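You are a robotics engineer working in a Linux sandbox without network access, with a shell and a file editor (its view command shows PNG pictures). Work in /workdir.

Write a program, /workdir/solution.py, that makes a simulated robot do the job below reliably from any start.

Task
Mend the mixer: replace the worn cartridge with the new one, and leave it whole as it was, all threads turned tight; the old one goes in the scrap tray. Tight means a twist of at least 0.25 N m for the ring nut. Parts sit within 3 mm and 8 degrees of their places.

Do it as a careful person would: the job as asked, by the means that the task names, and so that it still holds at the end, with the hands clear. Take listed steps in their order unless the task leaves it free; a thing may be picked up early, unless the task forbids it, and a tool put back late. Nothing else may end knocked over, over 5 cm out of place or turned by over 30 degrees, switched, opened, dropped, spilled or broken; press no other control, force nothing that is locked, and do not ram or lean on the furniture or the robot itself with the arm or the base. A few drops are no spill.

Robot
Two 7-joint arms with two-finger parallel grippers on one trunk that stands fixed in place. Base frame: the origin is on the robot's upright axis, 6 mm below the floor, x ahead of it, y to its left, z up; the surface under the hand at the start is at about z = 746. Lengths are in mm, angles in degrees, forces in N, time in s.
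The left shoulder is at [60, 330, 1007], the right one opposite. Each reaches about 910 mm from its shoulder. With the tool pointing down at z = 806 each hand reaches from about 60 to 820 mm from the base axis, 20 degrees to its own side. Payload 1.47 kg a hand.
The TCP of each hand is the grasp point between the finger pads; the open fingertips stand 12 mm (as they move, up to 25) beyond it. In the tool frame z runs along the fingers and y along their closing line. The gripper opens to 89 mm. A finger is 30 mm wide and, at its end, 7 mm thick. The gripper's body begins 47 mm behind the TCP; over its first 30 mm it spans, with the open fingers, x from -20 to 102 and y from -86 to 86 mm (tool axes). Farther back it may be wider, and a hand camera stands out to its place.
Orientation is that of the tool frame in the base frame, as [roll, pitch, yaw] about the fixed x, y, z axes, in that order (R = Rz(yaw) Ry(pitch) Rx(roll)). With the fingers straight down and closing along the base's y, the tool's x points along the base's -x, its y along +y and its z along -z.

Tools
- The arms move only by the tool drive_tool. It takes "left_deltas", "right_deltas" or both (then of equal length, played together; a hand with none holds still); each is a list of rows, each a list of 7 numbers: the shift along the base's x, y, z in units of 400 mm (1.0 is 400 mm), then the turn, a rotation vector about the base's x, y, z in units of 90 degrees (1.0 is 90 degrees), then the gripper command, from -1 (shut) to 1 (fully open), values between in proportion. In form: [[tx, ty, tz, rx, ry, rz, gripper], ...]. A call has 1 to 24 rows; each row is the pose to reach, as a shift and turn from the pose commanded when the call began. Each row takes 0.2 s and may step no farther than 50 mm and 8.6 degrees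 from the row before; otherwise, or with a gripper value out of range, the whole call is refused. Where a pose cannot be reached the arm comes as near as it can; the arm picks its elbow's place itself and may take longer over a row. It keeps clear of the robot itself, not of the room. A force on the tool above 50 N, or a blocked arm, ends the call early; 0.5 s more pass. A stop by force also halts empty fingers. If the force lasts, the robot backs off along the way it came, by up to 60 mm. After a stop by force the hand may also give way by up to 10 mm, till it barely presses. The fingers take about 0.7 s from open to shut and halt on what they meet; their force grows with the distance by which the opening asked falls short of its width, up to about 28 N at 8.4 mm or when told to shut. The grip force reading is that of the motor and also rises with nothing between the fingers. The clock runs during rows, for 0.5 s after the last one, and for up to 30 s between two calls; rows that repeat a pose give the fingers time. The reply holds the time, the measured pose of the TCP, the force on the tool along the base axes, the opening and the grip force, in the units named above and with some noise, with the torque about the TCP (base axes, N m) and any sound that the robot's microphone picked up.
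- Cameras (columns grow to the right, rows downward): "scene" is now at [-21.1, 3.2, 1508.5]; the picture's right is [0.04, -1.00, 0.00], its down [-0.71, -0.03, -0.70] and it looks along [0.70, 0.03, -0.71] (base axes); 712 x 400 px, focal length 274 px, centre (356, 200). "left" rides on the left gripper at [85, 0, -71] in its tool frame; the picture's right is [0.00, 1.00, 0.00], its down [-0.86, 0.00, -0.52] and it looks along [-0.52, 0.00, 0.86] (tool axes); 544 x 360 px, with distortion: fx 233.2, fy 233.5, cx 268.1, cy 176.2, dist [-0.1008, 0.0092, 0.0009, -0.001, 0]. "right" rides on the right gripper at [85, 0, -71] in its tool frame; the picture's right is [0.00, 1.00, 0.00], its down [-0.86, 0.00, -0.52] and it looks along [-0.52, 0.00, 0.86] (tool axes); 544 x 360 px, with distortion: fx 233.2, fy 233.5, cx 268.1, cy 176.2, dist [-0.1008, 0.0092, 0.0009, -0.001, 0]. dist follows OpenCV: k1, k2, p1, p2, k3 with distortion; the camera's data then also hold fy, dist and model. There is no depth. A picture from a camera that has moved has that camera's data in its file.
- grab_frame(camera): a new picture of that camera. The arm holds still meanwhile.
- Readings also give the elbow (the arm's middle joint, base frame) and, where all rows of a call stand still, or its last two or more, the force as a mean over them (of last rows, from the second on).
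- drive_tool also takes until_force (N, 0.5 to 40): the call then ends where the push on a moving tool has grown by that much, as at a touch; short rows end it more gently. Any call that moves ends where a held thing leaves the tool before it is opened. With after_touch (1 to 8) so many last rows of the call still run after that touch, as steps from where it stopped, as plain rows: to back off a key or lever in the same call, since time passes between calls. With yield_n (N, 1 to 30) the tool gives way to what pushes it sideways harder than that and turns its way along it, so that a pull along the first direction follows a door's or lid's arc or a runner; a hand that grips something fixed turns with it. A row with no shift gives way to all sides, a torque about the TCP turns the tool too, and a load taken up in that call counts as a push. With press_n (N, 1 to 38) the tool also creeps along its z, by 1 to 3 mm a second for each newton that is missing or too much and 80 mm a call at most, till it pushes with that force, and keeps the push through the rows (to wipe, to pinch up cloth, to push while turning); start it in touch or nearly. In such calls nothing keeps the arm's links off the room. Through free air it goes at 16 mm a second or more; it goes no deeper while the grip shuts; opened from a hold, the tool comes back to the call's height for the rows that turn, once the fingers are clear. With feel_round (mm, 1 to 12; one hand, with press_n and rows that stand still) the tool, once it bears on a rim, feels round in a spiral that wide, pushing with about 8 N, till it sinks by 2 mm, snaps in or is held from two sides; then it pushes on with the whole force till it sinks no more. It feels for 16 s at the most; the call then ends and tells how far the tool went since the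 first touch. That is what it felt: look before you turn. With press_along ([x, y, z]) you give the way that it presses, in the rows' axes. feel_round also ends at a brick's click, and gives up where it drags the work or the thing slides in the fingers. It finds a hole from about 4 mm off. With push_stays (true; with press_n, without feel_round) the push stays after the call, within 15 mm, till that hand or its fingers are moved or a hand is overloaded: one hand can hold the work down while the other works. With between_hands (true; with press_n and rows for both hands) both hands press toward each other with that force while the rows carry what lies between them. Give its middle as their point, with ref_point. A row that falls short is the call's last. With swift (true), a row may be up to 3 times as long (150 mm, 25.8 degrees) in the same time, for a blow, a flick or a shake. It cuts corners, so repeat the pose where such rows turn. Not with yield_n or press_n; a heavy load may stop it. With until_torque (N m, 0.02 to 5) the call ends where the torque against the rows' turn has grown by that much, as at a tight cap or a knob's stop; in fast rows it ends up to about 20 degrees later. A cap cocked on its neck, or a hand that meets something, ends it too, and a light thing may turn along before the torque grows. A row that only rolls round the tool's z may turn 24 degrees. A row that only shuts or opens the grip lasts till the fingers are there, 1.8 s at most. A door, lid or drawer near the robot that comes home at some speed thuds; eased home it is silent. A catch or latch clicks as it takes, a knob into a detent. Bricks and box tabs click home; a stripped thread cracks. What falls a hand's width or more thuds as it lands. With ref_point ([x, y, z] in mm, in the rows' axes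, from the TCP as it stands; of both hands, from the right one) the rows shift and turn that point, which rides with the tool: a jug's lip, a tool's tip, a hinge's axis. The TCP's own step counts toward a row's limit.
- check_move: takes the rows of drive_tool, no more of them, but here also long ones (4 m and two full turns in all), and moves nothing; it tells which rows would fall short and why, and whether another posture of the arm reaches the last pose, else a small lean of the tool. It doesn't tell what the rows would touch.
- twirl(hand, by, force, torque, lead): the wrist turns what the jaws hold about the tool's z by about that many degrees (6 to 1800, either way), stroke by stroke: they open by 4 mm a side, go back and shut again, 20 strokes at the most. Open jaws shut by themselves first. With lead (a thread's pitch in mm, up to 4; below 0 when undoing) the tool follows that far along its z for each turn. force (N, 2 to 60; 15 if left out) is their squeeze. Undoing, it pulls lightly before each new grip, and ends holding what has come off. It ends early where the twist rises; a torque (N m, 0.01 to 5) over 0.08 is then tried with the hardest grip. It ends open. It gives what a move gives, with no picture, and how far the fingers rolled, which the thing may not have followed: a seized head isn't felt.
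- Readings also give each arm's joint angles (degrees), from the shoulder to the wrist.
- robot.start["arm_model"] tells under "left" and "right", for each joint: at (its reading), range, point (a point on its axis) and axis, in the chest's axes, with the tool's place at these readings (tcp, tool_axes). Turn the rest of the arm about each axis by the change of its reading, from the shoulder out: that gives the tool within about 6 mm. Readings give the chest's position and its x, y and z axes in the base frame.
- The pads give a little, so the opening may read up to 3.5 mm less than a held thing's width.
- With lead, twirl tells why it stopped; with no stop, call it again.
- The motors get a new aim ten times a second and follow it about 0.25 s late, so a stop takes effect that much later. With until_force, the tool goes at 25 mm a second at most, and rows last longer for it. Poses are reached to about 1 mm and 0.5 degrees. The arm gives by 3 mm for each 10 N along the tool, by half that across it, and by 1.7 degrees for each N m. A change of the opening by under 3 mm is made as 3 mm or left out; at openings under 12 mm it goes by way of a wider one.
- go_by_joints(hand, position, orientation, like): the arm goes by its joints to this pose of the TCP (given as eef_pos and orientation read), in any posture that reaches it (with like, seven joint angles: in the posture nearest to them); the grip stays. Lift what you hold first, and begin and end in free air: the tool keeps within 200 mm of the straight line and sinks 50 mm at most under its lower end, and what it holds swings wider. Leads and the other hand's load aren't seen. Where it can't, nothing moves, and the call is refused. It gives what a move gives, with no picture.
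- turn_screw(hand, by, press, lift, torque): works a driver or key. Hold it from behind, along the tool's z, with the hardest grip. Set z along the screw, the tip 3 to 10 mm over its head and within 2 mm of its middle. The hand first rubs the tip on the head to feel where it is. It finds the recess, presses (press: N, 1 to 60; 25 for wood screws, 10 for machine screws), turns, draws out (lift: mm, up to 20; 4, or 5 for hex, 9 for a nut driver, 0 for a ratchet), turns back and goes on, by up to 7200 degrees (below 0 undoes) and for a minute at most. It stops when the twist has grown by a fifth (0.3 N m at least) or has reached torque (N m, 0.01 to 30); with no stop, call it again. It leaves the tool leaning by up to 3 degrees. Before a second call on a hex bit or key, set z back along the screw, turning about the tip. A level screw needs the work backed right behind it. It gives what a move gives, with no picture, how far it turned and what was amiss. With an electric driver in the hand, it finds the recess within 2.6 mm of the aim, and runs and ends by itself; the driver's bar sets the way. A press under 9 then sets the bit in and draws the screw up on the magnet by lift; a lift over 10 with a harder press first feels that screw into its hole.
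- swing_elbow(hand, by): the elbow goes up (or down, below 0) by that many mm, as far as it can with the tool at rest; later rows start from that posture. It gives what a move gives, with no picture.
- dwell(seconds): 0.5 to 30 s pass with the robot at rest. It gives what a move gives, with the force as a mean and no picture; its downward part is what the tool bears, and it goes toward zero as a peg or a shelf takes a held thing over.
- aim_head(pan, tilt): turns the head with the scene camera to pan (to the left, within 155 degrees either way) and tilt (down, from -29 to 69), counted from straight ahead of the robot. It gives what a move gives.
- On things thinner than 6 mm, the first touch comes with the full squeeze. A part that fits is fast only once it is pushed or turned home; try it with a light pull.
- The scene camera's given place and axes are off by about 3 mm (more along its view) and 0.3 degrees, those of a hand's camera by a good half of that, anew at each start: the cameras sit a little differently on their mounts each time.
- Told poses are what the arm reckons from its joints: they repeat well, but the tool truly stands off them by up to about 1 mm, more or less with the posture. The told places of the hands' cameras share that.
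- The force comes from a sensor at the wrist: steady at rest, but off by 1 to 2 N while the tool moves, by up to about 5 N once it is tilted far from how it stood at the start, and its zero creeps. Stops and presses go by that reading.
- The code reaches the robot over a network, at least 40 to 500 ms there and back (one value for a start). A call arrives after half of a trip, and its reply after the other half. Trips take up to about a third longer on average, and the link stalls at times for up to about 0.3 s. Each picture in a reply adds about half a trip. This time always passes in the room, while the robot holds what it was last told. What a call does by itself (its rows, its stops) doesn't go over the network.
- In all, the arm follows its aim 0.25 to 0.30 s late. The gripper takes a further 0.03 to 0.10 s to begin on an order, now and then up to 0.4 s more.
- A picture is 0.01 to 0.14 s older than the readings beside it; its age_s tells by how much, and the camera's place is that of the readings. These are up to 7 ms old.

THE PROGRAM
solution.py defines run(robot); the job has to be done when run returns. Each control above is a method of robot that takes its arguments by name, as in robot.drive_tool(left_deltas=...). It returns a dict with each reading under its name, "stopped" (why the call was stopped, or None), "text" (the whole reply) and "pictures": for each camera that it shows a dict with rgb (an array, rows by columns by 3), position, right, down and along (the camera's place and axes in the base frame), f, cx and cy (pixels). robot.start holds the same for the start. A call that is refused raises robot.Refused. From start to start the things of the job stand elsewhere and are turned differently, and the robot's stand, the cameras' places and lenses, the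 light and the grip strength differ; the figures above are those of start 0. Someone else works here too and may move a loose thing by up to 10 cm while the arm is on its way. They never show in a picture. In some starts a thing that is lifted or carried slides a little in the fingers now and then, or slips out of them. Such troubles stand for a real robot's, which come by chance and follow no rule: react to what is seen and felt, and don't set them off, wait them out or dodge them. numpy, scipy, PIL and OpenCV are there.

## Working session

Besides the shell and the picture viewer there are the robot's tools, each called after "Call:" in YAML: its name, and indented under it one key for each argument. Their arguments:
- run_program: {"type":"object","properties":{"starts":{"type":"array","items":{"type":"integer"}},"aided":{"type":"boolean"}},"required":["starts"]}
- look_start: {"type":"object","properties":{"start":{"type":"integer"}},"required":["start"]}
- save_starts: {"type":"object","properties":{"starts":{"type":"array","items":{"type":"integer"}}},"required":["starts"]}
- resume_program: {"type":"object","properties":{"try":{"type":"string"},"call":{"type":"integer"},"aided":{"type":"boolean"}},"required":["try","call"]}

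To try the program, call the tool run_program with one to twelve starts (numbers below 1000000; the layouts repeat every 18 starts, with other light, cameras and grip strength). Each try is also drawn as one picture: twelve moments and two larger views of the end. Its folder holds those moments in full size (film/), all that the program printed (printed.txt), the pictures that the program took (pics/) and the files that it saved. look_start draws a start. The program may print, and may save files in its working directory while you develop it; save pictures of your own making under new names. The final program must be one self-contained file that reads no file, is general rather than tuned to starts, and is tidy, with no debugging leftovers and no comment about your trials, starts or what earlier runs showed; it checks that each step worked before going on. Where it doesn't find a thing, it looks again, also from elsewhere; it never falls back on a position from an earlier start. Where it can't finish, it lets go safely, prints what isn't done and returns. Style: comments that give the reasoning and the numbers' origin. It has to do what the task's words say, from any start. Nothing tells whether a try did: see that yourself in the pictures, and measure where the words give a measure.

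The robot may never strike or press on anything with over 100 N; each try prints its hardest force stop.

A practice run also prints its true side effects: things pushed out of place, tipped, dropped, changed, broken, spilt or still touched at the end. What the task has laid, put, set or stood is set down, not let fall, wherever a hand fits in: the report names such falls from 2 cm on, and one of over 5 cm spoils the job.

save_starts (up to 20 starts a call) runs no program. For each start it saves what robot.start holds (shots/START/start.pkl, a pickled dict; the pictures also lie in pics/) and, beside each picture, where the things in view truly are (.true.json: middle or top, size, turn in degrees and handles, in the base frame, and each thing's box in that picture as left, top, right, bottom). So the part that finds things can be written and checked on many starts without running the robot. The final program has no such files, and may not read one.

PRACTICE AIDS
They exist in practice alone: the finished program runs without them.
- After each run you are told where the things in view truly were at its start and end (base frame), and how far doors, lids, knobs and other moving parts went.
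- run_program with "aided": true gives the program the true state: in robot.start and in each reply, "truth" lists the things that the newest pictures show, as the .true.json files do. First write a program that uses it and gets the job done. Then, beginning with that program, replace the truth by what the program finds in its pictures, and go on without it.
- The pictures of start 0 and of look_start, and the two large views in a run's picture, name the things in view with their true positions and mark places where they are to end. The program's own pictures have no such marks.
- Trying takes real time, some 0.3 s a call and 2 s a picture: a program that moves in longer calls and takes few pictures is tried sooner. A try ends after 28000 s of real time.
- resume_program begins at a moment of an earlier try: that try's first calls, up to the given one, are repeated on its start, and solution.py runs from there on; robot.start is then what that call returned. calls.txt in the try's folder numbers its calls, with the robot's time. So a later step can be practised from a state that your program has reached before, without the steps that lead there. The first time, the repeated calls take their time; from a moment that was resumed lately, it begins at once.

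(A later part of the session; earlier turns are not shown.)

```bash
cd /workdir; cat src/30_things.py
```

```text
# -------------------------------------------------------------------------------------------------------------- things

# Hues as the lowest and the highest (log red/green, log blue/green). They are wide, since the outline decides.
SLATE = (-1, 0.08), (-0.02, 1)
BLUE = (-3, 0.25), (-0.05, 3)
YELLOW = (-0.2, -4), (0.6, -0.5)
BRASS = (-0.1, -4), (0.7, -0.3)
RED = (0.35, -1.2), (3, 0.9)
BROWN = (0, -0.9), (0.7, -0.03)
CHROME = (-0.3, -0.1), (0.1, 0.35)

# Matches that make a thing beyond doubt, found anywhere, confirmed where it is expected, and worth a second look.
# Bare wood gives about 0.1; chrome mirrors the table, so that half of its contour may not show.
SURE, FOUND, CONFIRMED, LIKELY = 0.6, 0.5, 0.4, 0.3

# The forms, as measured in close pictures and between the fingers, for a lever hub of 40 mm. All parts of the tap
# scale together, so their size is found once, on the whole tap. Spout, handle and lug point along x.
SPOUT = dict(blocks=[(24, 114, 12.3, 43, 50.2, 11)])
TAP = dict(
    profile=[(0, 3.7), (26, 3.7), (25.6, 40), (24.7, 79.3), (19, 79.3), (19, 95), (0, 95)],
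    blocks=SPOUT['blocks'] + [(-53.1, 53.1, 67.3, 0, 3.7, 0)])
WHOLE_TAP = dict(
    profile=TAP['profile'][:4] + [(24.7, 102), (23.8, 107), (21, 111), (20, 114.5), (20, 131), (17.4, 138.3),
                                  (6.6, 138.3), (6.6, 138.4), (0, 138.4)],
    blocks=TAP['blocks'] + [(19, 76.7, 9.2, 130.5, 133.5, 7.6)])
LEVER = dict(
    profile=[(0, 0.1), (6.3, 0.1), (6.3, 0), (19.5, 0), (20.1, 17.3), (17.4, 23.8), (6.6, 23.8), (6.6, 23.9),
             (0, 23.9)],
    blocks=[(19, 76.4, 9.3, 16, 18.6, 8)])
DOME = dict(
    profile=[(22.7, 0), (25, 0), (25, 23), (24.3, 27), (20.8, 31), (16, 34.3), (12.2, 34.5), (13.5, 30), (21, 19)])
RING = dict(profile=[(12.5, 0), (16, 0), (16, 7.8), (12.5, 7.8)])
NUT = dict(profile=[(19, 0), (22.3, 0), (22.3, 14.5), (12, 14.5), (12, 12.6), (19, 12.6)])
CARTRIDGE = dict(
    profile=[(0, 0), (16.4, 0), (16.4, 8.3), (16.5, 8.3), (16.5, 35.1), (11.3, 35.1), (11.3, 51.6), (0, 51.6)],
    blocks=[(-4.1, 4.1, 4.1, 51.6, 69.7, 0), (16, 19.2, 2.6, 22.2, 34.2, 0)])
# Of the tray only the rim is drawn, outside and inside, without its rounded corners.
TRAY_RIM, TRAY_FLOOR = 27, 3.5
TRAY = dict(lines=[((side * x, -38, TRAY_RIM), (side * x, 38, TRAY_RIM)) for side in SIDES for x in (62.5, 59)]
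            + [((-52, side * y, TRAY_RIM), (52, side * y, TRAY_RIM)) for side in SIDES for y in (48, 44.5)])


class Thing:
    """Something known by its outline and by the hue of a circle (radius, height) on it.
    headings: those that a search has to try, as far as its symmetry leaves them different."""

    def __init__(self, name, form, hues, circle, headings, scale=1.0):
        self.name, self.hues, self.headings = name, hues, headings
        self.shape = Shape(**form, scale=scale)
        self.circle = self.shape.rim(*np.multiply(circle, scale))[:, :3]
        self.pose, self.strayed = None, False

    def coloured(self, view):
        return cv2.inRange(view.hues, *np.float32(self.hues)) > 0

    def heights(self, pose=None):
        return moved(self.pose if pose is None else pose, self.shape.points)[:, 2]

    def rests(self):
        """The ways it can stand upright, about the origin."""
        heading = 0 if self.pose is None else heading_of(self.pose)
        return [turn((heading + more) * UP) for more in self.headings]

    def fit(self, pose, views, more=(), reaches=REACHES):
        """Slides and turns it on the table (and in `more` ways). Gives the pose and its match, which counts in full
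        only if some view shows the right hue on 30 % of the circle. That is taken halfway down a lying part, whose top
        may mirror the table."""
        freedoms = [slide(5 * X), slide(5 * Y), *more]
        if len(self.headings) > 1 or lies(pose):
            freedoms.append(swing(8 * UP, place_of(pose)))
        pose, match = self.shape.fit(pose, views, freedoms, reaches)
        circle = moved(pose, self.circle * [1, 1, 0.5 if lies(pose) else 1])
        share = max(self.coloured(view)[view.index(circle)].mean() for view in views)
        return pose, match * min(1.0, 0.4 + 2 * share)

    def likely_places(self, views, places):
        """Those at which no view shows bare table and some view shows its hue. Even a ring on edge fills a seventh of
        the square round it."""
        def filled(view, where):
            span = int(2.5 * radius * view.focal[0] / max(view.eye[2] - places[0, 2] - height, 80))
            return cv2.blur(np.float32(where), (span, span))[view.index(places + height * UP)] > 1 / 7

        radius, _, height = self.circle[0]
        hued = [filled(view, self.coloured(view) & ~view.bare & (view.cover == 0)) & view.shows(places + height * UP)
                for view in views]
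        return places[np.any(hued, axis=0) & np.all([filled(view, ~view.bare) for view in views], axis=0)]

    def search(self, views, places, rests):
        """The pose that the views bear out best among these places and ways of resting, and its match."""
        places, size = self.likely_places(views, places), 40 + 2 * self.circle[0, 0]
        # The outline changes with the angle of view, so it is drawn anew for each tile of places.
        tiles = np.unique((places - places[:1])[:, :2] // size, axis=0, return_inverse=True)[1].ravel()
        guesses = []
        for tile in set(tiles):
            group = places[tiles == tile]
            middle, showing = group.mean(0), [view for view in views if view.shows(group).any()]
            for rest in rests:
                scores = self.shape.scores(frame(middle) @ rest, showing, group - middle)
                guesses.append((scores.max(), frame(group[scores.argmax()]) @ rest))
        guesses.sort(key=lambda guess: -guess[0])
        finds = [self.fit(pose, views) for _, pose in guesses[:8]]
        return max(finds, key=lambda find: find[1] * self.shape.score(find[0], views), default=(None, 0.0))

    def haunts(self, places):
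        """Where to search for it: places, each lot with the ways in which it may rest there."""
        return [(places, self.rests())]

    def guesses(self, views, places):
        finds = [self.search(views, *haunt) for haunt in self.haunts(places)]
        return [pose for pose, match in finds if match > LIKELY]


class Tray(Thing):
    def __init__(self):
        super().__init__('scrap tray', TRAY, YELLOW, (35, 15), range(0, 180, 6))

    def fit(self, pose, views, more=(), reaches=(6, *REACHES)):
        """Its length and its width may each be some percent off the drawing."""
        stretches = [pose @ np.diag(shares) @ inv(pose) for shares in 0.01 * np.eye(4)[:2]]
        pose, match = super().fit(pose, views, [*more, *stretches], reaches)
        return standing(place_of(pose), heading_of(pose)), match

    def holds(self, part):
        """Whether the part's middle is inside the rim, and no higher than when it stands on the floor."""
        x, y, z = moved(inv(self.pose) @ part.pose, part.tall / 2 * UP)
        return abs(x) < 55 and abs(y) < 40 and z < TRAY_FLOOR + part.tall / 2 + 6


class Part(Thing):
    """A part of the tap. A grip is the tool's pose in the part's axes.

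    fixing: what keeps it on the tap: 'snap', 'thread', 'lug' or 'none'
    seat: its foot's height in the tap
    laid: how far over its seat it may stop when it has slid on freely
    width: across the wall that is gripped
    band: how far over its foot the pads begin, so as to miss what is under it
    lean: how far the tool may lean on it at the tap
    pressed_at: the opening at which the fingertips fit its top
    rolls: the turns about its axis at which it can lie on its side
    """

    def __init__(self, name, form, hues, circle, scale, *, fixing, seat, laid, width, band, lean,
                 headings=(0,), pressed_at=0, rolls=(0,)):
        super().__init__(name, form, hues, circle, headings, scale)
        self.seat, self.laid, self.width, self.band = np.multiply([seat, laid, width, band], scale)
        self.fixing, self.lean, self.pressed_at, self.rolls = fixing, lean, pressed_at, rolls
        (self.radius, self.crown), self.tall = self.shape.profile.max(0), self.shape.points[:, 2].max()
        self.span = 2 * self.radius + 12                                   # the opening that clears it by 6 mm a side
        self.lying = frame((self.band, 0, self.radius)) @ turn(-90 * Y)
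        self.upturned = raised(turn(180 * X), self.crown)
        self.home = self.grip = None

    def haunts(self, places):
        """It may have fallen on another face, or back on the tap, straight or cocked. The stop ring's outline is the
        same either way up, and a cartridge doesn't stand on its stem."""
        def all_round(faces):
            return [turn(heading * UP) @ face for face in faces for heading in range(0, 360, 9)]

        haunts = [(places, self.rests()), (places, all_round(self.lying @ turn(roll * UP) for roll in self.rolls))]
        if self.fixing in ('snap', 'thread'):
            haunts.append((places, [rest @ self.upturned for rest in self.rests()]))
        if self.pose is not None and apart(self.pose, self.home) < 80:
            shifts = list(itertools.product(range(-10, 11, 2), range(-10, 11, 2), range(0, 45, 3)))
            haunts.append((place_of(self.home) + np.outer(np.arange(45), UP), self.rests()))
            haunts.append((place_of(self.home) + shifts, all_round(turn(tilt * Y) for tilt in (10, 20, 30))))
        return haunts

    def gap(self, hand):
        """How far over its place in the tap the hand holds it."""
        return (hand.pose @ inv(self.grip))[2, 3] - self.home[2, 3]

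    def grip_from(self, side, lean, band):
        """The grip that has the pads' lowest corner at the height `band`. The more the tool leans, the nearer that
        corner comes to the axis (upright: half a finger's width), so that the pads still cover the wall's middle."""
        tool, sign = tool_pose((0, 0, 0), 0, lean), math.copysign(1, lean)
        corner = moved(tool, (-15 * sign, 0, tip_reach(self.width)))
        out = sign * np.interp(abs(lean), (5, 30, 62, 90), (-15, -min(7, self.tall / 2), -1.5, 12))
        return turn(side * UP) @ frame((out, 0, band) - corner) @ tool

    def fingers(self, grip):
        return moved(grip, gripper_points(round(self.width)))

    def leaves_foot_free(self, grip):
        return self.fingers(grip)[:, 2].min() > self.band - 4

    def clears_ground(self, grip, pose):
        return self.fingers(pose @ grip)[:, 2].min() > self.heights(pose).min() + 0.5

    @cached_property
    def all_grips(self):
        """Grips with a cost: the usual one from the top, one from the foot and one 10 mm up the wall. A part that lies
        is stood up by the leans of 28 and 62 degrees, which add up to a right angle. Taken 6 mm less deep from the
        side, it lets the tool tilt round it without a finger meeting the table."""
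        kinds = [(0, np.eye(4), self.band), (20, self.upturned, max(self.crown - 11, self.band))]
        if self.tall > 20:
            kinds.append((25, np.eye(4), 10))
        leans = {sign * lean for sign in SIDES for lean in (0, 5, 10, 15, 20, 28, 40, 62, 90)}
        grips = [(cost, end @ self.grip_from(side, lean, band))
                 for cost, end, band in kinds for side in range(0, 360, 10) for lean in leans]
        grips += [(cost + 15, grip @ frame(-6 * UP)) for cost, grip in grips if abs(tilt_of(grip) - 90) < 1]
        return [(cost, grip) for cost, grip in grips
                if not gripper_meets(moved(inv(grip), self.shape.points), self.span - 3)]

    def grips(self, from_tap, to_tap):
        """Those that serve at the tap, if it comes from there or goes there. To unscrew, the tool stands upright."""
        if not from_tap and not to_tap:
            return self.all_grips
        lean = 0 if from_tap and self.fixing == 'thread' else self.lean
        return [(cost, grip) for cost, grip in self.all_grips
                if tilt_of(grip) > 179 - lean and self.leaves_foot_free(grip)]

    def second_grips(self, first):
        """Usual, upright grips that leave room for another hand, which holds the part by the grip `first`."""
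        fingers = self.fingers(first)
        return [grip for cost, grip in self.all_grips
                if not cost and tilt_of(grip) > 179 and not gripper_meets(moved(inv(grip), fingers), self.width, 3.5)]

    @cached_property
    def passing_grips(self):
        """Grips from the foot or the side, out of which the other hand can take it by the top."""
        return [(cost, grip) for cost, grip in self.all_grips if tilt_of(grip) < 91 and self.second_grips(grip)]


class StopRing(Part):
    """Only a lead-in at the foot of its bore, 2.1 mm deep, tells its two faces apart."""

    def __init__(self, scale):
        super().__init__('stop ring', RING, RED, (14, 6), scale, fixing='none', seat=99.3, laid=3,
                         width=31.2, band=1.0, lean=5)
        self.bore = self.shape.profile[:, 0].min()

    def read_face(self, view):
        """Sets which face is up from a very close picture; False if that doesn't show the ring. The bore's far wall
        darkens evenly on the way down, but by 40 % at once where a lead-in ends; half of that counts."""
        steps, pose = np.arange(-5, 5, 0.5), standing(at(place_of(self.pose), self.heights().min()))
        shifts = np.array(list(itertools.product(steps, steps, range(-3, 4))))
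        shift = shifts[self.shape.scores(pose, [view], shifts).argmax()]
        pose, match = self.fit(frame(shift) @ pose, [view], [slide(UP)])
        far = bearing(place_of(pose) - view.eye)
        wall = np.array([moved(pose @ turn((far + angle) * UP), self.bore * X) for angle in range(-45, 46)])
        above, below, deeper = (view.rgb[view.index(wall + (self.tall - depth) * UP)].mean() + 1
                                for depth in (1.3, 2.8, 4.3))
        if match > CONFIRMED:
            self.pose = pose @ self.upturned if below / above < 0.8 * deeper / below else pose
        return match > CONFIRMED


class Cartridge(Part):
    """It is held by its neck, and its lug has to enter the slot on the spout's side of the tap."""

    def __init__(self, name, hues, scale):
        super().__init__(name, CARTRIDGE, hues, (12, 30), scale, fixing='lug', seat=59.2, laid=33.5,
                         width=22.9, band=38.3, lean=20, headings=range(0, 90, 15), rolls=(0, 45))

    def fit(self, pose, views, more=(), reaches=REACHES):
        """It may have rolled any way, and the square stem matches at each quarter turn: the lug tells, if it shows."""
        pose, _ = super().fit(pose, views, more, reaches)
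        spins = [pose @ turn(angle * UP) for angle in range(0, 360, 10 if lies(pose) else 90)]
        scores = np.array([self.shape.score(spun, views) for spun in spins])
        pose = spins[scores.argmax() if scores.max() > scores[0] + 3 else 0]
        roll = [swing(8 * pose[:3, 2], place_of(pose))] if lies(pose) else []
        return super().fit(pose, views, [*more, *roll], (3, 2, 1.5))

    def grips(self, from_tap, to_tap):
        """Steep grips go on its body: the neck is shorter than a pad is wide. On its way into the tap the camera has
        to see the lug, which a finger hides from 55 degrees on."""
        grips = [(cost, grip, abs(heading_of(grip)) if to_tap else 0)
                 for cost, grip in super().grips(from_tap, to_tap) if cost or tilt_of(grip) > 145]
        return [(cost + 0.2 * aside, grip) for cost, grip, aside in grips if aside < 55]


def make_parts(scale):
    return (Part('lever', LEVER, CHROME, (12, 22), scale, fixing='snap', seat=114.5, laid=5,
                 width=40.0, band=2.5, lean=15, headings=range(0, 360, 5), rolls=(-98, 98)),
            Part('dome', DOME, CHROME, (18, 31), scale, fixing='snap', seat=79.3, laid=5,
                 width=49.3, band=2.5, lean=15, pressed_at=22),
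            StopRing(scale),
            Part('ring nut', NUT, BRASS, (17, 13), scale, fixing='thread', seat=85.0, laid=7.5,
                 width=44.0, band=1.8, lean=10),
            Cartridge('worn cartridge', BROWN, scale),
            Cartridge('new cartridge', BLUE, scale))


class Table:
    """A map of all that the arms reach in front of the robot: where the table is bare, and how high things stand."""

    CELL, CORNER, CELLS = 3.0, np.array([280.0, -660.0]), (270, 440)
    LOW = 12                                  # a height that is no hindrance: over the tap's plate, under the rest

    def __init__(self):
        self.level = 746.0                    # the task's figure, good to about 10 mm till the tap is measured
        self.known = np.zeros(self.CELLS, np.uint8)
        self.things = []

    def places(self, where):
        cells = np.argwhere(where)
        if not len(cells):
            raise Trouble('no free table is to be seen')
        return np.column_stack([self.CORNER + self.CELL * cells, np.full(len(cells), self.level)])

    def index(self, points):
        cells = np.clip(np.rint((points[..., :2] - self.CORNER) / self.CELL).astype(int), 0, np.subtract(self.CELLS, 1))
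        return cells[..., 0], cells[..., 1]

    def distance_from(self, where):
        return self.CELL * cv2.distanceTransform(np.uint8(where == 0), cv2.DIST_L2, 5)

    def know(self, cells):
        """Gaps of under 15 mm between known cells are grain or the edges of shadows."""
        self.known = cv2.morphologyEx(np.uint8(cells), cv2.MORPH_CLOSE, np.ones((5, 5)))

    def chart(self, views):
        """A cell is bare if any view shows it so; the others may have had something in the way."""
        places = self.places(np.ones(self.CELLS))
        self.know(np.any([view.bare[view.index(places)] for view in views], axis=0).reshape(self.CELLS))

    def top(self, unseen=70):
        """The places where something may stand: known ones, and those up to `unseen` mm from them (a thing hides its
        own place, the tray by half its length)."""
        return self.places(self.distance_from(self.known) < unseen)

    def enter(self, thing):
        """What a found thing and 12 mm of shadow cover is no longer unknown."""
        self.things.append(thing)
        hull = cv2.convexHull(np.int32(np.column_stack(self.index(moved(thing.pose, thing.shape.points))[::-1])))
        self.know(self.known | (self.distance_from(cv2.fillConvexPoly(np.zeros_like(self.known), hull, 1)) < 12))

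    def relief(self, without=()):
        """Heights over the table, a cell too wide and too high. What is unknown is taken to rise away from the robot
        as the instruction card does: at 70 degrees, to 270 mm."""
        heights = np.zeros(self.CELLS, np.float32)
        for row in range(1, self.CELLS[0]):
            heights[row] = np.where(self.known[row], 0, np.minimum(heights[row - 1] + 2.75 * self.CELL, 270))
        for thing in self.things:
            if thing not in without:
                points, edges = moved(thing.pose, thing.shape.points), np.zeros_like(heights)
                np.maximum.at(edges, self.index(points), points[:, 2] - self.level + self.CELL)
                heights = np.maximum(heights, cv2.morphologyEx(edges, cv2.MORPH_CLOSE, disc(11)))
        return cv2.dilate(heights, disc(3))

    def clearance(self, points, relief):
        return (points[:, 2] - self.level - relief[self.index(points)]).min()
```

```bash
cd /workdir; cat src/40_hand.py
```

```text
# ---------------------------------------------------------------------------------------------------------------- arms

WIDE = 89.0           # the gripper's full opening
TOUCH = 3.0           # the least push that stands out from the 1 to 2 N by which the reading is off in motion
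LIGHT = 5.0           # a pull that lifts any loose part and harms nothing that is fast


def gripper_boxes(opening):
    """Half of the tool in its own axes, from its told sizes: two corners and a mesh width for each box."""
    half, tip = opening / 2, tip_reach(opening)
    return [((-15, half, tip - 14), (15, half + 8, tip), 7),               # fingertip
            ((-15, half, tip - 42), (15, half + 12, tip - 14), 8),         # finger
            ((-18, half, tip - 62), (18, half + 24, tip - 42), 10),        # knuckle
            ((-24, 0, -77), (24, 54 + 0.75 * half, -45), 10),              # body and links
            ((20, 0, -100), (106, 28, -44), 13),                           # camera
            ((-45, 0, -300), (45, 55, -77), 20)]                           # wrist


@cache
def gripper_points(opening):
    points = []
    for low, high, step in gripper_boxes(opening):
        points += itertools.product(*(np.linspace(a, b, math.ceil((b - a) / step) + 1) for a, b in zip(low, high)))
    return np.vstack([points, np.multiply(points, [1, -1, 1])])


def gripper_meets(points, opening, margin=1.0):
    folded = np.column_stack([points[:, 0], np.abs(points[:, 1]), points[:, 2]])
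    return any(((folded + margin > low) & (folded - margin < high)).all(1).any()
               for low, high, _ in gripper_boxes(opening))


Wrist = collections.namedtuple('Wrist', 'bend side roll')


class Hand:
    """One arm: its last readings, its reach, its camera and its moves."""

    # From the arm model: the two long links, the angle at which the forearm's axis is cranked off its link, and the
    # way from the wrist sideways and then along the tool to the TCP.
    UPPER_ARM, FOREARM, CRANK, WRIST_SIDE, WRIST_BACK = 297.7, 351.2, 12.7, 76.0, 247.0

    def __init__(self, robot, side):
        self.robot, self.side, self.sign = robot, side, 1 if side == 'left' else -1
        self.shoulder = np.add(robot.start['arm_model'][side]['point'][0], robot.start['chest position'])
        self.rest = tool_pose((320, 500 * self.sign, 1050), 0)             # out on its side, clear of the other arm
        self.opening, self.told = WIDE, ''
        self.load = self.mount = self.rest_joints = self.spout = None
        self.misses = []                                                   # tool poses that came to nothing
        self.note(robot.start)
        self.idle_force = self.force
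        self.told_mount = inv(self.pose) @ camera_pose(robot.start['pictures'][side])

    def note(self, reply):
        """Takes in a reply. Fingers that shut to less than a cartridge's stem (8 mm) have lost their load."""
        def read(name):
            return np.array(reply[f'{self.side}_{name}'], float)

        self.pose = frame(read('eef_pos'), Rotation.from_euler('xyz', read('orientation'), degrees=True).as_matrix())
        self.force, self.width, self.joints = read('wrist_force'), float(read('grip_width')), read('joint angles')
        self.stopped = reply['stopped']
        self.told += reply['text']
        if self.load and self.width < 5:
            self.load.pose = self.pose @ inv(self.load.grip)
            self.load = None
            raise Lost

    def look(self):
        picture = self.robot.grab_frame(camera=self.side)['pictures'][self.side]
        tool = camera_pose(picture) @ inv(self.told_mount)
        if self.mount is None and self.width > WIDE - 1:
            self.mount = true_mount(View(picture, tool, self.told_mount, self.width))
        return View(picture, tool, self.told_mount if self.mount is None else self.mount, self.width, self.spout)

    def is_out(self):
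        return apart(self.pose, self.rest) > 30

    def points(self, opening=0):
        """The tool, opened at least so far, and what it carries, in the tool's axes."""
        points = gripper_points(round(max(self.width, opening)))
        return np.vstack([points, moved(inv(self.load.grip), self.load.shape.points)]) if self.load else points

    def spare_reach(self, pose):
        """How many mm the arm has left before it is stretched."""
        along = pose[:3, 2]
        flange = place_of(pose) - self.WRIST_BACK * along - self.shoulder
        axial = flange @ along
        return self.UPPER_ARM + self.FOREARM - math.hypot(axial, norm(flange - axial * along) - self.WRIST_SIDE)

    def within_reach(self, pose):
        """Leans the tool away from the shoulder, degree by degree, till twice the arm model's error of 6 mm is to
        spare: a stretched elbow may snap through and stick."""
        across = np.cross(place_of(pose) - self.shoulder, UP)
        for _ in range(50):
            if self.spare_reach(pose) < 12:
                pose = turn(across / norm(across), place_of(pose)) @ pose
        return pose

    def wrist(self, pose):
        """With the elbow up: how far the wrist is bent and to which side, and the last joint's angle."""
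        along = pose[:3, 2]
        flange = wrist = place_of(pose) - self.WRIST_BACK * along - self.shoulder
        for _ in range(3):
            span = np.clip(norm(wrist), self.FOREARM - self.UPPER_ARM + 1, self.FOREARM + self.UPPER_ARM - 1)
            pitch = (math.asin(wrist[2] / norm(wrist)) - math.radians(self.CRANK)
                     - math.acos((span ** 2 + self.FOREARM ** 2 - self.UPPER_ARM ** 2) / (2 * span * self.FOREARM)))
            outward = at(wrist, 0) / norm(wrist[:2])
            forearm = math.cos(pitch) * outward + math.sin(pitch) * UP
            link = forearm - (forearm @ along) * along
            wrist = flange - self.WRIST_SIDE * link / norm(link)
        down = along @ (math.sin(pitch) * outward - math.cos(pitch) * UP)
        aside = outward[0] * along[1] - outward[1] * along[0]
        return Wrist(math.degrees(math.acos(forearm @ along)), bearing((down, aside)), bearing(link @ pose[:3, :2]))

    def twisted(self):
        """Whether the elbow has snapped through (it is straight at 22 degrees) or the wrist has flipped, so that
        planned poses are out of reach."""
        return self.joints[3] < 24 or abs(self.sign * self.joints[6] - self.wrist(self.pose).roll) > 80

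    def line(self, start, end, step):
        """Poses from start to end, at most `step` mm and 7.5 degrees (a row may turn 8.6) apart. They roll the way
        that keeps the last joint inside its range."""
        tilt = swing_between(start[:3, 2], end[:3, 2])
        roll, shift = -heading_of(inv(turn(tilt) @ start) @ end), place_of(end) - place_of(start)
        if abs(roll) > 20:
            sweep = wrap(bearing(place_of(end) - self.shoulder) - bearing(place_of(start) - self.shoulder))
            roll -= 360 * round((self.sign * self.joints[6] + roll - sweep - self.wrist(end).roll) / 360)
        count = max(1, math.ceil(norm(shift) / step), math.ceil(math.hypot(roll, norm(tilt)) / 7.5))
        return [frame(place_of(start) + share * shift, (turn(share * tilt) @ start @ turn(-share * roll * UP))[:3, :3])
                for share in np.arange(1, count + 1) / count]

    def drive(self, poses, **options):
        """A row for each pose, in drive_tool's units and 24 to a call. False if they were stopped."""
        start = self.pose
        for first in range(0, len(poses), 24):
            chunk = poses[first:first + 24]
            rows = [np.r_[(place_of(pose) - place_of(start)) / 400, rotvec_of(pose @ inv(start)) / 90,
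                          2 * self.opening / WIDE - 1].tolist() for pose in chunk]
            self.note(self.robot.drive_tool(**{f'{self.side}_deltas': rows}, **options))
            if self.stopped:
                if self.load and 'left the tool' in str(self.stopped):     # let the fingers show whether it is gone
                    self.open_to(0)
                return False
            start = chunk[-1]
        return True

    def go(self, pose, step=20.0):
        return self.drive(self.line(self.pose, pose, step))

    def open_to(self, opening):
        self.opening = float(np.clip(opening, 0, WIDE))
        self.drive([self.pose])

    def release(self):
        opening, self.load = self.load.span, None
        self.open_to(opening)

    def settle(self, pose, within=0.35):
        """Creeps to a pose; False if something keeps it well off. A move ends up to 1 mm off as the joints stick, so
        small errors are taken up in part only, lest the tool hunt to and fro."""
        for _ in range(5):
            off, askew = place_of(pose) - place_of(self.pose), rotvec_of(pose @ inv(self.pose))
            error = max(norm(off * [1, 1, 0.5]), 0.7 * norm(askew))        # a degree is 0.7 mm at a cartridge's foot
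            nudge = frame(0.75 * off) @ turn(0.75 * askew, place_of(self.pose)) @ self.pose
            poses = self.line(self.pose, pose, 5) if error > 2 else [nudge]
            if error < within or not self.drive(poses, until_force=TOUCH + 1):
                break
        return norm(place_of(pose) - place_of(self.pose)) < 2.5

    def sink(self, depth, beyond=0.0):
        """Goes down by `depth`, and slowly by `beyond` more, till something is felt. True if it was."""
        slow = raised(self.pose, -max(depth - 4, 0) if beyond else -depth)
        poses = self.line(self.pose, slow, 4) + self.line(slow, raised(self.pose, -depth - beyond), 1.5)
        return not self.drive(poses, until_force=TOUCH)

    def strain(self, way, limit, done):
        """Pulls (way 1) or pushes (-1) along the vertical till done(mm gone, load) or the load passes `limit`.
        The arm is a spring: a step of 3 mm adds about 4 N. Under load it also sags sideways, which would jam the part,
        so each step takes out the side force (by the told give of 0.15 mm a newton) and some of the drift."""
        start, shifted, turned = self.pose, np.zeros(3), np.zeros(3)
        for count in range(45):
            force, gone = self.force - self.idle_force, place_of(self.pose) - place_of(start)
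            finished = done(way * gone[2], -way * force[2])
            if finished or -way * force[2] > limit or (count and self.stopped):
                break
            shift, tilt = at(0.15 * force - 0.4 * gone, 3 * way), 0.4 * rotvec_of(start @ inv(self.pose))
            shifted, turned = shifted + shift, turned + tilt
            self.go(frame(shift) @ turn(tilt, place_of(self.pose)) @ self.pose, step=1.6)
        if not self.stopped:                                               # take back what the tool hasn't followed
            self.go(frame(gone[2] * UP - shifted) @ turn(-turned, place_of(self.pose)) @ self.pose, step=6)
        return finished

    def pull(self, limit):
        """True once the tool has risen by more than the pads give and nothing holds it back."""
        return self.strain(1, limit, lambda gone, load: gone > 4 and load < 2)

    def pull_hard(self, limit):
        """Out at the tap the shoulder's motor lifts only some 20 N; with the elbow swung aside, its bearings take a
        share of the load."""
        free = self.pull(limit)
        if not free:
            self.note(self.robot.swing_elbow(hand=self.side, by=-90))
            free = self.pull(limit)
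            self.note(self.robot.swing_elbow(hand=self.side, by=90))
        return free

    def twirl(self, **arguments):
        self.told = ''
        self.note(self.robot.twirl(hand=self.side, **arguments))
```

```bash
cd /workdir; cat src/50_bench.py src/60_plan.py
```

```text
# ------------------------------------------------------------------------------------------- getting about and finding

TALLEST = 70          # of the loose parts, a cartridge: one that someone has moved may stand anywhere
SLIDE = 16            # extra room under a carried part: a cartridge that slides off its neck hangs on by its stem
CAMERA_TILT = 31      # between a hand camera's view and its tool's z


class Bench:
    """Both arms and what they know of the table. The hand nearer to the tap is the fitter."""

    def __init__(self, robot):
        self.robot, self.table = robot, Table()
        self.hands = [Hand(robot, 'right'), Hand(robot, 'left')]
        self.tap = self.fitter = None
        self.tray = Tray()

    def on_tap(self, pose):
        """Over the tap's bore, and well above its plate."""
        return apart(pose, self.tap.pose) < 20 and pose[2, 3] > self.table.level + 40

    def tap_things(self):
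        return [self.tap] + [thing for thing in self.table.things if self.on_tap(thing.pose)]

    def obstacles(self, hand):
        """The relief, 9 mm wider, since the arm lags and cuts corners."""
        return cv2.dilate(self.table.relief([hand.load]), disc(7))

    def route(self, hand, goal, margin):
        """Poses up, across and down, at 200 mm a second, or half of that with a load."""
        poses = hand.line(hand.pose, goal, 15)
        if not alike(hand.pose, goal, 12, 12):
            relief, points = np.maximum(self.obstacles(hand), TALLEST), hand.points()
            level = max(pose[2, 3] + margin - self.table.clearance(moved(pose, points), relief)
                        for pose in [hand.pose] + poses)
            up, over = (hand.within_reach(raised(end, max(level - end[2, 3], 0))) for end in (hand.pose, goal))
            poses = [pose for start, end in ((hand.pose, up), (up, over), (over, goal))
                     for pose in hand.line(start, end, 20 if hand.load else 40) + [end]]
        return poses + [goal]

    def travel(self, hand, goal, opening=None):
        """Goes to a pose in free air, once the other arm has made way; if that fails, or twists the arm at the first
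        go, higher up and by way of the rest pose. Empty fingers change their opening only at the goal, since they may
        start beside something."""
        for other in self.hands:
            if other is not hand and other.is_out() and not other.load:
                self.retire(other)
        for again, margin in enumerate((9 + SLIDE if hand.load else 9, 45, 90)):
            free = hand.drive(self.route(hand, goal, margin))
            if free and norm(place_of(hand.pose) - place_of(goal)) < 6 and (again or not hand.twisted()):
                break
            self.retire(hand)
        else:
            hand.misses += 3 * [goal]
            raise Unreachable(f'the {hand.side} hand does not get to {place_of(goal).round()}')
        if opening is not None and not hand.load and abs(hand.width - opening) > 1:
            hand.open_to(opening)

    def retire(self, hand):
        """Takes the hand to its rest pose, where there is room to bring the arm back into its first posture."""
        if not any(hand.drive(self.route(hand, hand.rest, margin)) for margin in (25, 60, 120)):
            raise Trouble(f'the {hand.side} arm is held up: {hand.stopped}')
        if hand.rest_joints is None:
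            hand.rest_joints = hand.joints
        elif np.abs(hand.joints - hand.rest_joints).max() > 40:
            angles = Rotation.from_matrix(hand.rest[:3, :3]).as_euler('xyz', degrees=True)
            with contextlib.suppress(self.robot.Refused):                  # with a load there may be no way round
                hand.note(self.robot.go_by_joints(hand=hand.side, position=place_of(hand.rest).tolist(),
                                                  orientation=angles.tolist(), like=hand.rest_joints.tolist()))

    def nearest_hand(self, point):
        """A hand that is out already is preferred, and one that carries something stays at work."""
        return min(self.hands, key=lambda hand: (not hand.load, norm(hand.shoulder - point) - 120 * hand.is_out()))

    def look_down(self, hand, over, height):
        """A picture straight down from over a place, or from as near it as the arm gets (380 to 760 mm from its
        shoulder). The camera then stands 36 mm farther out than the TCP."""
        way = at(over, 0) - at(hand.shoulder, 0)
        place = at(hand.shoulder, self.table.level + height) + way * np.clip(norm(way) - 36, 380, 760) / norm(way)
        self.travel(hand, hand.within_reach(tool_pose(place, bearing(way), CAMERA_TILT)), WIDE)
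        return hand.look()

    def look_at(self, thing):
        """A picture from above, with the thing 50 mm beyond its middle and so clear of the fingers."""
        return self.look_down(self.nearest_hand(place_of(thing.pose)), place_of(thing.pose) - 50 * X, 190)

    def look_close(self, hand, point, side):
        """A slanting picture of a point from 160 mm off, or from higher up where something is in the way."""
        back = frame((-20, 0, -75))
        axes = hand.within_reach(tool_pose(point, bearing(point - hand.shoulder) + side) @ back)[:3, :3]
        tool = frame(point, axes) @ back
        room = self.table.clearance(moved(tool, hand.points(WIDE)), self.obstacles(hand))
        self.travel(hand, hand.within_reach(raised(tool, max(15 - room, 0))), WIDE)
        return hand.look()

    def survey(self):
        """Charts the table from above the card's top, with three pictures for each half of the arms' reach, and three
        more if they don't show the tap. Gives the tap's scale and the pictures."""
        views = []
        for stations in (((520, 330), (740, 300), (660, 60)), ((450, 120), (620, 480), (800, 150))):
            views += [self.look_down(hand, (x, hand.sign * y), 315) for hand in self.hands for x, y in stations]
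            self.table.chart(views)
            scale = self.measure_tap(views)
            if scale:
                self.table.chart(views)                                    # anew, with the table's true height
                self.table.enter(self.tap)
                return scale, views
        raise Trouble('the tap is not to be seen')

    def measure_tap(self, views):
        """Only the real tap, and none of its drawings on the card, matches in all views at once. Three close pictures
        from all round then give its place, its scale and the table's height. Gives the scale, or None."""
        def fit(pose, views):
            return whole.fit(pose, views, [slide(10 * UP), grow(0.06, place_of(pose))], (7, 6, 5, *REACHES))

        whole = Thing('tap', WHOLE_TAP, SLATE, (48, 4), range(0, 360, 6))
        for view in reversed(views):
            pose, _ = whole.search([view], self.table.top(100), whole.rests())
            if pose is not None:
                pose, match = fit(fit(pose, [view])[0], views + [view])
                if match > SURE:
                    break
        else:
            return None
        self.fitter = hand = min(self.hands, key=lambda hand: apart(pose, frame(hand.shoulder)))
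        away = bearing(place_of(pose) - hand.shoulder)
        place = moved(standing(moved(pose, 168 * UP), away), -20 * X)      # the fingertips 15 mm over the lever
        close = []
        for side in (-120, 120, 0):
            self.travel(hand, hand.within_reach(tool_pose(place, away + side)))
            close.append(hand.look())
        pose, match = fit(pose, close)
        if match < FOUND:
            return None
        scale, self.table.level = pose[2, 2:]
        self.tap = Thing('tap', TAP, SLATE, (48, 4), (), scale)
        self.tap.pose = standing(place_of(pose), heading_of(pose))
        for hand in self.hands:
            hand.spout = moved(self.tap.pose, Shape(**SPOUT, scale=scale).points)
        return scale

    def sightings(self, thing, views, places):
        """Poses and their matches, the best first.
        It may be raised or propped up on something if that matches clearly better, but not sunk into the table."""
        finds = []
        for guess in thing.guesses(views, places):
            ways, fits = [slide(3 * UP), swing(3 * X, place_of(guess)), swing(3 * Y, place_of(guess))], []
            for count, trust in ((0, 1), (1, 0.95), (3, 0.85)):            # more freedom always matches a little better
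                pose, match = thing.fit(guess, views, ways[:count])
                sunk = thing.heights(pose).min() < self.table.level - 4
                fits.append((0 if sunk else trust * match, pose, match))
            finds.append(max(fits, key=lambda fit: fit[0])[1:])
        return sorted((find for find in finds if find[1] > CONFIRMED), key=lambda find: -find[1])

    def confirm(self, thing, pose, sides):
        """Looks closely at a sighting, which also shows what face is up. Likenesses in the edges of tap, tray or card
        seldom match from both sides, but a pose among those has to be beyond doubt, a lying one the more so."""
        middle = moved(pose, thing.shape.points).mean(0)
        hand, places, low = self.nearest_hand(middle), self.table.top(), self.table.relief([thing]) < Table.LOW
        try:
            views = [self.look_close(hand, middle, side) for side in sides]
        except Unreachable:
            return False
        for pose, match in self.sightings(thing, views, places[norm((places - middle)[:, :2], axis=1) < 55]):
            worst = min(thing.fit(pose, [view], reaches=REACHES[-2:])[1] for view in views)
            in_the_open = low[self.table.index(moved(pose, thing.shape.points))].mean() > (0.8 if lies(pose) else 0.5)
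            plain = tilt_of(pose) < 5 if self.on_tap(pose) else in_the_open
            if match > ((FOUND + CONFIRMED) / 2 if plain else SURE) and worst > (CONFIRMED + LIKELY) / 2:
                thing.pose = pose
                return True
        return False

    def seek(self, thing):
        """Looks for a thing that isn't where it was: over that place, then a picture's width farther round it, and so
        on. Pictures come in pairs, 130 mm apart, to see round what stands in the way."""
        middle, thing.strayed = place_of(self.tap.pose if thing.pose is None else thing.pose), True
        places = self.table.top() if thing.pose is None else self.table.top(12)
        stations = ((-40, 0), (-170, 0), (-130, 260), (-130, -260), (60, 260), (60, -260), (-130, -560), (-130, 560),
                    (0, 0))
        for station, sides in zip(stations, itertools.cycle([(-100, 100), (150, 40), (-150, -40)])):
            over = at(np.clip(middle[:2] + station, (400, -480), (800, 480)), middle[2])
            hand = self.nearest_hand(over)
            views = [self.look_down(hand, over + side * 65 * Y, 190) for side in SIDES]
            poses = [pose for pose, _ in self.sightings(thing, views, places)]
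            elsewhere = [pose for pose in poses if apart(pose, poses[0]) > TALLEST]
            if any(self.confirm(thing, pose, sides) for pose in poses[:1] + elsewhere[:1]):
                return
        raise Trouble(f'the {thing.name} is not to be found')

    def neighbours(self, thing):
        """The loose things within 40 mm of it, the room that an open finger needs."""
        points = moved(thing.pose, thing.shape.points)
        return [other for other in self.table.things if other not in (thing, *self.tap_things())
                and cdist(points, moved(other.pose, other.shape.points)).min() < 40]

    def find(self, thing):
        """Seeks a thing, and sees whether it has shoved any of its new neighbours."""
        self.seek(thing)
        for other in self.neighbours(thing):
            if not self.check(other, self.look_at(other)):
                self.seek(other)

    def check(self, thing, view, least=CONFIRMED):
        """Corrects a thing's pose from one picture. False if it is not within 30 mm of where it was thought to be."""
        rests = thing.rests() if tilt_of(thing.pose) < 3 else [frame(axes=thing.pose[:3, :3])]
        places = place_of(thing.pose) + [(x, y, 0) for x in range(-30, 31, 2) for y in range(-30, 31, 2)]
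        (pose, match), found = thing.fit(thing.pose, [view]), thing.search([view], places, rests)
        if found[1] > FOUND and thing.shape.score(found[0], [view]) > thing.shape.score(pose, [view]) + 5:
            pose, match = found
        if match > least:
            thing.pose = pose
        return match > least

    def follow(self, thing, view):
        """Brings a thing's pose up to date, by a search if need be. False if it has moved."""
        before = thing.pose
        if not self.check(thing, view):
            self.find(thing)
        return apart(thing.pose, before) < 12


# ------------------------------------------------------------------------------------------------------------ planning

Move = collections.namedtuple('Move', 'cost hand grip target')
Push = collections.namedtuple('Push', 'cost hand start end')
Peek = collections.namedtuple('Peek', 'cost hand tool')


class Planner(Bench):
    """Chooses hands, grips and places. Costs are counted in degrees of the tool's lean."""

    def holder(self, part):
        return next((hand for hand in self.hands if hand.load is part), None)

    def forget_misses(self):
        """False if there were none."""
        there_were = any(hand.misses for hand in self.hands)
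        for hand in self.hands:
            hand.misses.clear()
        return there_were

    def hover(self, part):
        """The part's pose 9 mm over all that is on the tap."""
        top = max(thing.heights().max() for thing in self.tap_things() if thing is not part)
        return raised(part.home, top + 9 - part.home[2, 3])

    def targets(self, part, goal):
        """Poses for the part at its goal, each with a cost. In the tray it may rest on whichever face is down."""
        if goal == 'tap':
            return [(0, part.home)]
        if goal == 'table':
            return self.free_places(part, [turn(heading_of(part.home) * UP)], [self.fitter])
        face = min((np.eye(4), part.lying, part.upturned), key=lambda face: abs(tilt_of(face) - tilt_of(part.pose)))
        return [(0, raised(self.tray.pose, TRAY_FLOOR) @ turn(heading * UP) @ face) for heading in range(0, 360, 15)]

    def free_places(self, part, rests, hands):
        """For each way of resting, the best place and its cost: with 60 mm all round for the gripper, and 360 to 620 mm
        from these hands' shoulders, where an upright tool turns freely. The way there should be short, and keep off
        the spout and the table's ends, where a part that falls is hard to get back."""
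        room = self.table.distance_from(self.table.relief([part]))
        places = self.table.places(room > 35)[::3]
        ahead, aside, _ = moved(inv(self.tap.pose), places).T
        off_spout = np.degrees(np.arctan2(np.abs(aside), ahead))
        cost = 0.05 * np.hypot(ahead, aside) + 0.4 * excess(off_spout, 40, 180) + 0.2 * excess(places[:, 1], -450, 450)
        cost += sum(excess(norm((places - hand.shoulder)[:, :2], axis=1), 360, 620) for hand in hands)
        targets = []
        for rest in rests:
            gaps = room[self.table.index(places[:, None] + moved(rest, part.shape.points[::8]))].min(1)
            costs = cost + np.maximum(60 - gaps, 0) + 0.1 * abs(wrap(heading_of(rest) - heading_of(rests[0])))
            targets.append((costs.min(), frame(places[costs.argmin()]) @ rest))
        return targets

    def shared_places(self, part, like):
        """Free places that both hands reach, for the part tilted as in the pose `like` and turned any way."""
        rest = raised(frame(axes=like[:3, :3]), -(part.shape.points @ like[2, :3]).min())
        return self.free_places(part, [turn(more * UP) @ rest for more in range(0, 360, 30)], self.hands)

    def reliefs(self, part, at_tap=False):
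        """What is in the way of a hand that takes the part, and the same with 12 mm to spare."""
        relief = self.table.relief([part] + (self.tap_things() if at_tap else []))
        return relief, cv2.dilate(relief, disc(9))

    def effort(self, hand, tool, openings, reliefs, rise=60):
        """How awkward a pose is; infinite if the hand can't take it at all these openings and rise from it, or has
        failed there three times. The lean is bounded by the camera and the wrist coming down to the table, the roll by
        the last joint's 175 degrees. A wrist that is nearly straight, or bent to the far side, flips over."""
        lean = math.degrees(math.atan2(tool[2, 0], -tool[2, 2]))
        if abs(tool[2, 1]) > math.sin(math.radians(20)) or not -48 < lean < 69:
            return math.inf
        wrist, spare = hand.wrist(tool), min(hand.spare_reach(tool), hand.spare_reach(raised(tool, rise)))
        if abs(wrist.roll) > 165 or wrist.bend < 12 or abs(wrist.side) > 110 or spare < 6:
            return math.inf
        points = moved(tool, np.vstack([gripper_points(round(opening)) for opening in openings]))
        blocked, cramped = (self.table.clearance(points, relief) < -Table.CELL for relief in reliefs)
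        misses = sum(alike(tool, miss, 20, 25) for miss in hand.misses)
        if blocked or misses > 2:
            return math.inf
        sight = moved(tool, np.linspace(place_of(hand.told_mount), tip_reach(max(openings)) * UP, 20))
        hidden = self.table.clearance(sight, reliefs[1]) < -Table.CELL
        drawbacks = sum([cramped, hidden, misses])
        return abs(lean) + 0.08 * abs(wrist.roll) + max(30 - spare, 25 - wrist.bend, 0) + 30 * drawbacks

    def plan(self, part, targets, to_tap=False, grips=None, pose=None):
        """The hand, grip and target that are easiest at both ends, from where the part is or from a supposed pose.
        None if there are none."""
        def setting(at_tap):
            rise = self.hover(part)[2, 3] - part.home[2, 3] if at_tap else 60
            return (part.span, part.width), self.reliefs(part, at_tap), rise

        holder, pose = (self.holder(part), part.pose) if pose is None else (None, pose)
        from_tap = self.on_tap(pose) and not holder
        hands = [self.fitter] if from_tap or to_tap else self.hands
        start, end = setting(from_tap), setting(to_tap)
        if holder:
            starts = [(0, holder, part.grip)] if holder in hands else []
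        else:
            starts = [(cost + self.effort(hand, pose @ grip, *start) + 15 * (hand is not self.fitter), hand, grip)
                      for cost, grip in (part.grips(from_tap, to_tap) if grips is None else grips)
                      if part.clears_ground(grip, pose) for hand in hands]
        best = Move(math.inf, None, None, None)
        for first, hand, grip in sorted(starts, key=lambda option: option[0]):
            for cost, target in targets:
                if first + cost < best.cost:
                    move = Move(first + cost + self.effort(hand, target @ grip, *end), hand, grip, target)
                    best = move if move.cost < best.cost else best
        return best if best.hand else None

    def plan_passing(self, part, pose):
        return self.plan(part, [(0, pose)], grips=part.passing_grips, pose=pose)

    def peeks(self, ring):
        """Poses with the camera 60 mm from the ring, where its lead-in is 5 pixels wide. The tool leans till the
        fingertips are as far over the table as the camera's housing."""
        top, reliefs = at(place_of(ring.pose), ring.heights().max()), self.reliefs(ring)
        for hand, side in itertools.product(self.hands, range(0, 360, 15)):
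            tool = tool_pose(moved(standing(top, side), (36, 0, 48)), side, -28) @ frame(-place_of(hand.told_mount))
            effort = self.effort(hand, tool, [WIDE], reliefs)
            if effort < math.inf:
                yield Peek(effort - 15 * hand.is_out(), hand, tool)

    def pushes(self, part):
        """Pushes of 45 mm by the shut fingertips, which begin 5 mm behind the part and low enough not to tip it.
        The cheapest leave it with the most room, and nearer to the robot."""
        reliefs = self.reliefs(part)
        room = self.table.distance_from(reliefs[0] > Table.LOW)
        points, middle = moved(part.pose, part.shape.points), moved(part.pose, 0.4 * part.tall * UP)
        tall = np.ptp(points[:, 2])
        height = points[:, 2].min() + min(0.45 * tall, 9)
        for course, aside in itertools.product(range(0, 360, 15), (0, -10, 10)):
            way, across = turn(course * UP)[:3, :2].T
            now, *later = (self.table.clearance(points + gone * way, reliefs[0]) for gone in (0, 15, 30, 45))
            if min(later) < min(now, -4) - 1.5:                            # it would run into something
                continue
            back = (points[np.abs((points - middle) @ across - aside) < 18] @ way).min()
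            gain = room[self.table.index(points + 45 * way)].mean() - 12 * way[0]
            for side, lean, cant in itertools.product(range(0, 360, 30), (0, 12, -12, 28, -28, 45, 60), (0, -19, 19)):
                tip = tool_pose(middle + aside * across, course + side, lean) @ turn(cant * X)
                tool = tip @ frame(-tip_reach(0) * UP)
                fingers = moved(tool, gripper_points(0))
                low = fingers[:, 2].min()
                front = (fingers[fingers[:, 2] < low + tall] @ way).max()
                if front > middle @ way + 25:                              # the camera or the body would come first
                    continue
                start = frame((back - 5 - front) * way + (height - low) * UP) @ tool
                stops = [frame(gone * way) @ start for gone in (0, 25, 50)]
                for hand in self.hands:
                    effort = max(self.effort(hand, stop, [0], reliefs) for stop in stops)
                    if effort < math.inf:
                        cost = effort + abs(cant) + 0.3 * abs(side % 180 - 90) + 2 * abs(aside) - 2 * gain
                        yield Push(cost, hand, start, stops[-1])
```

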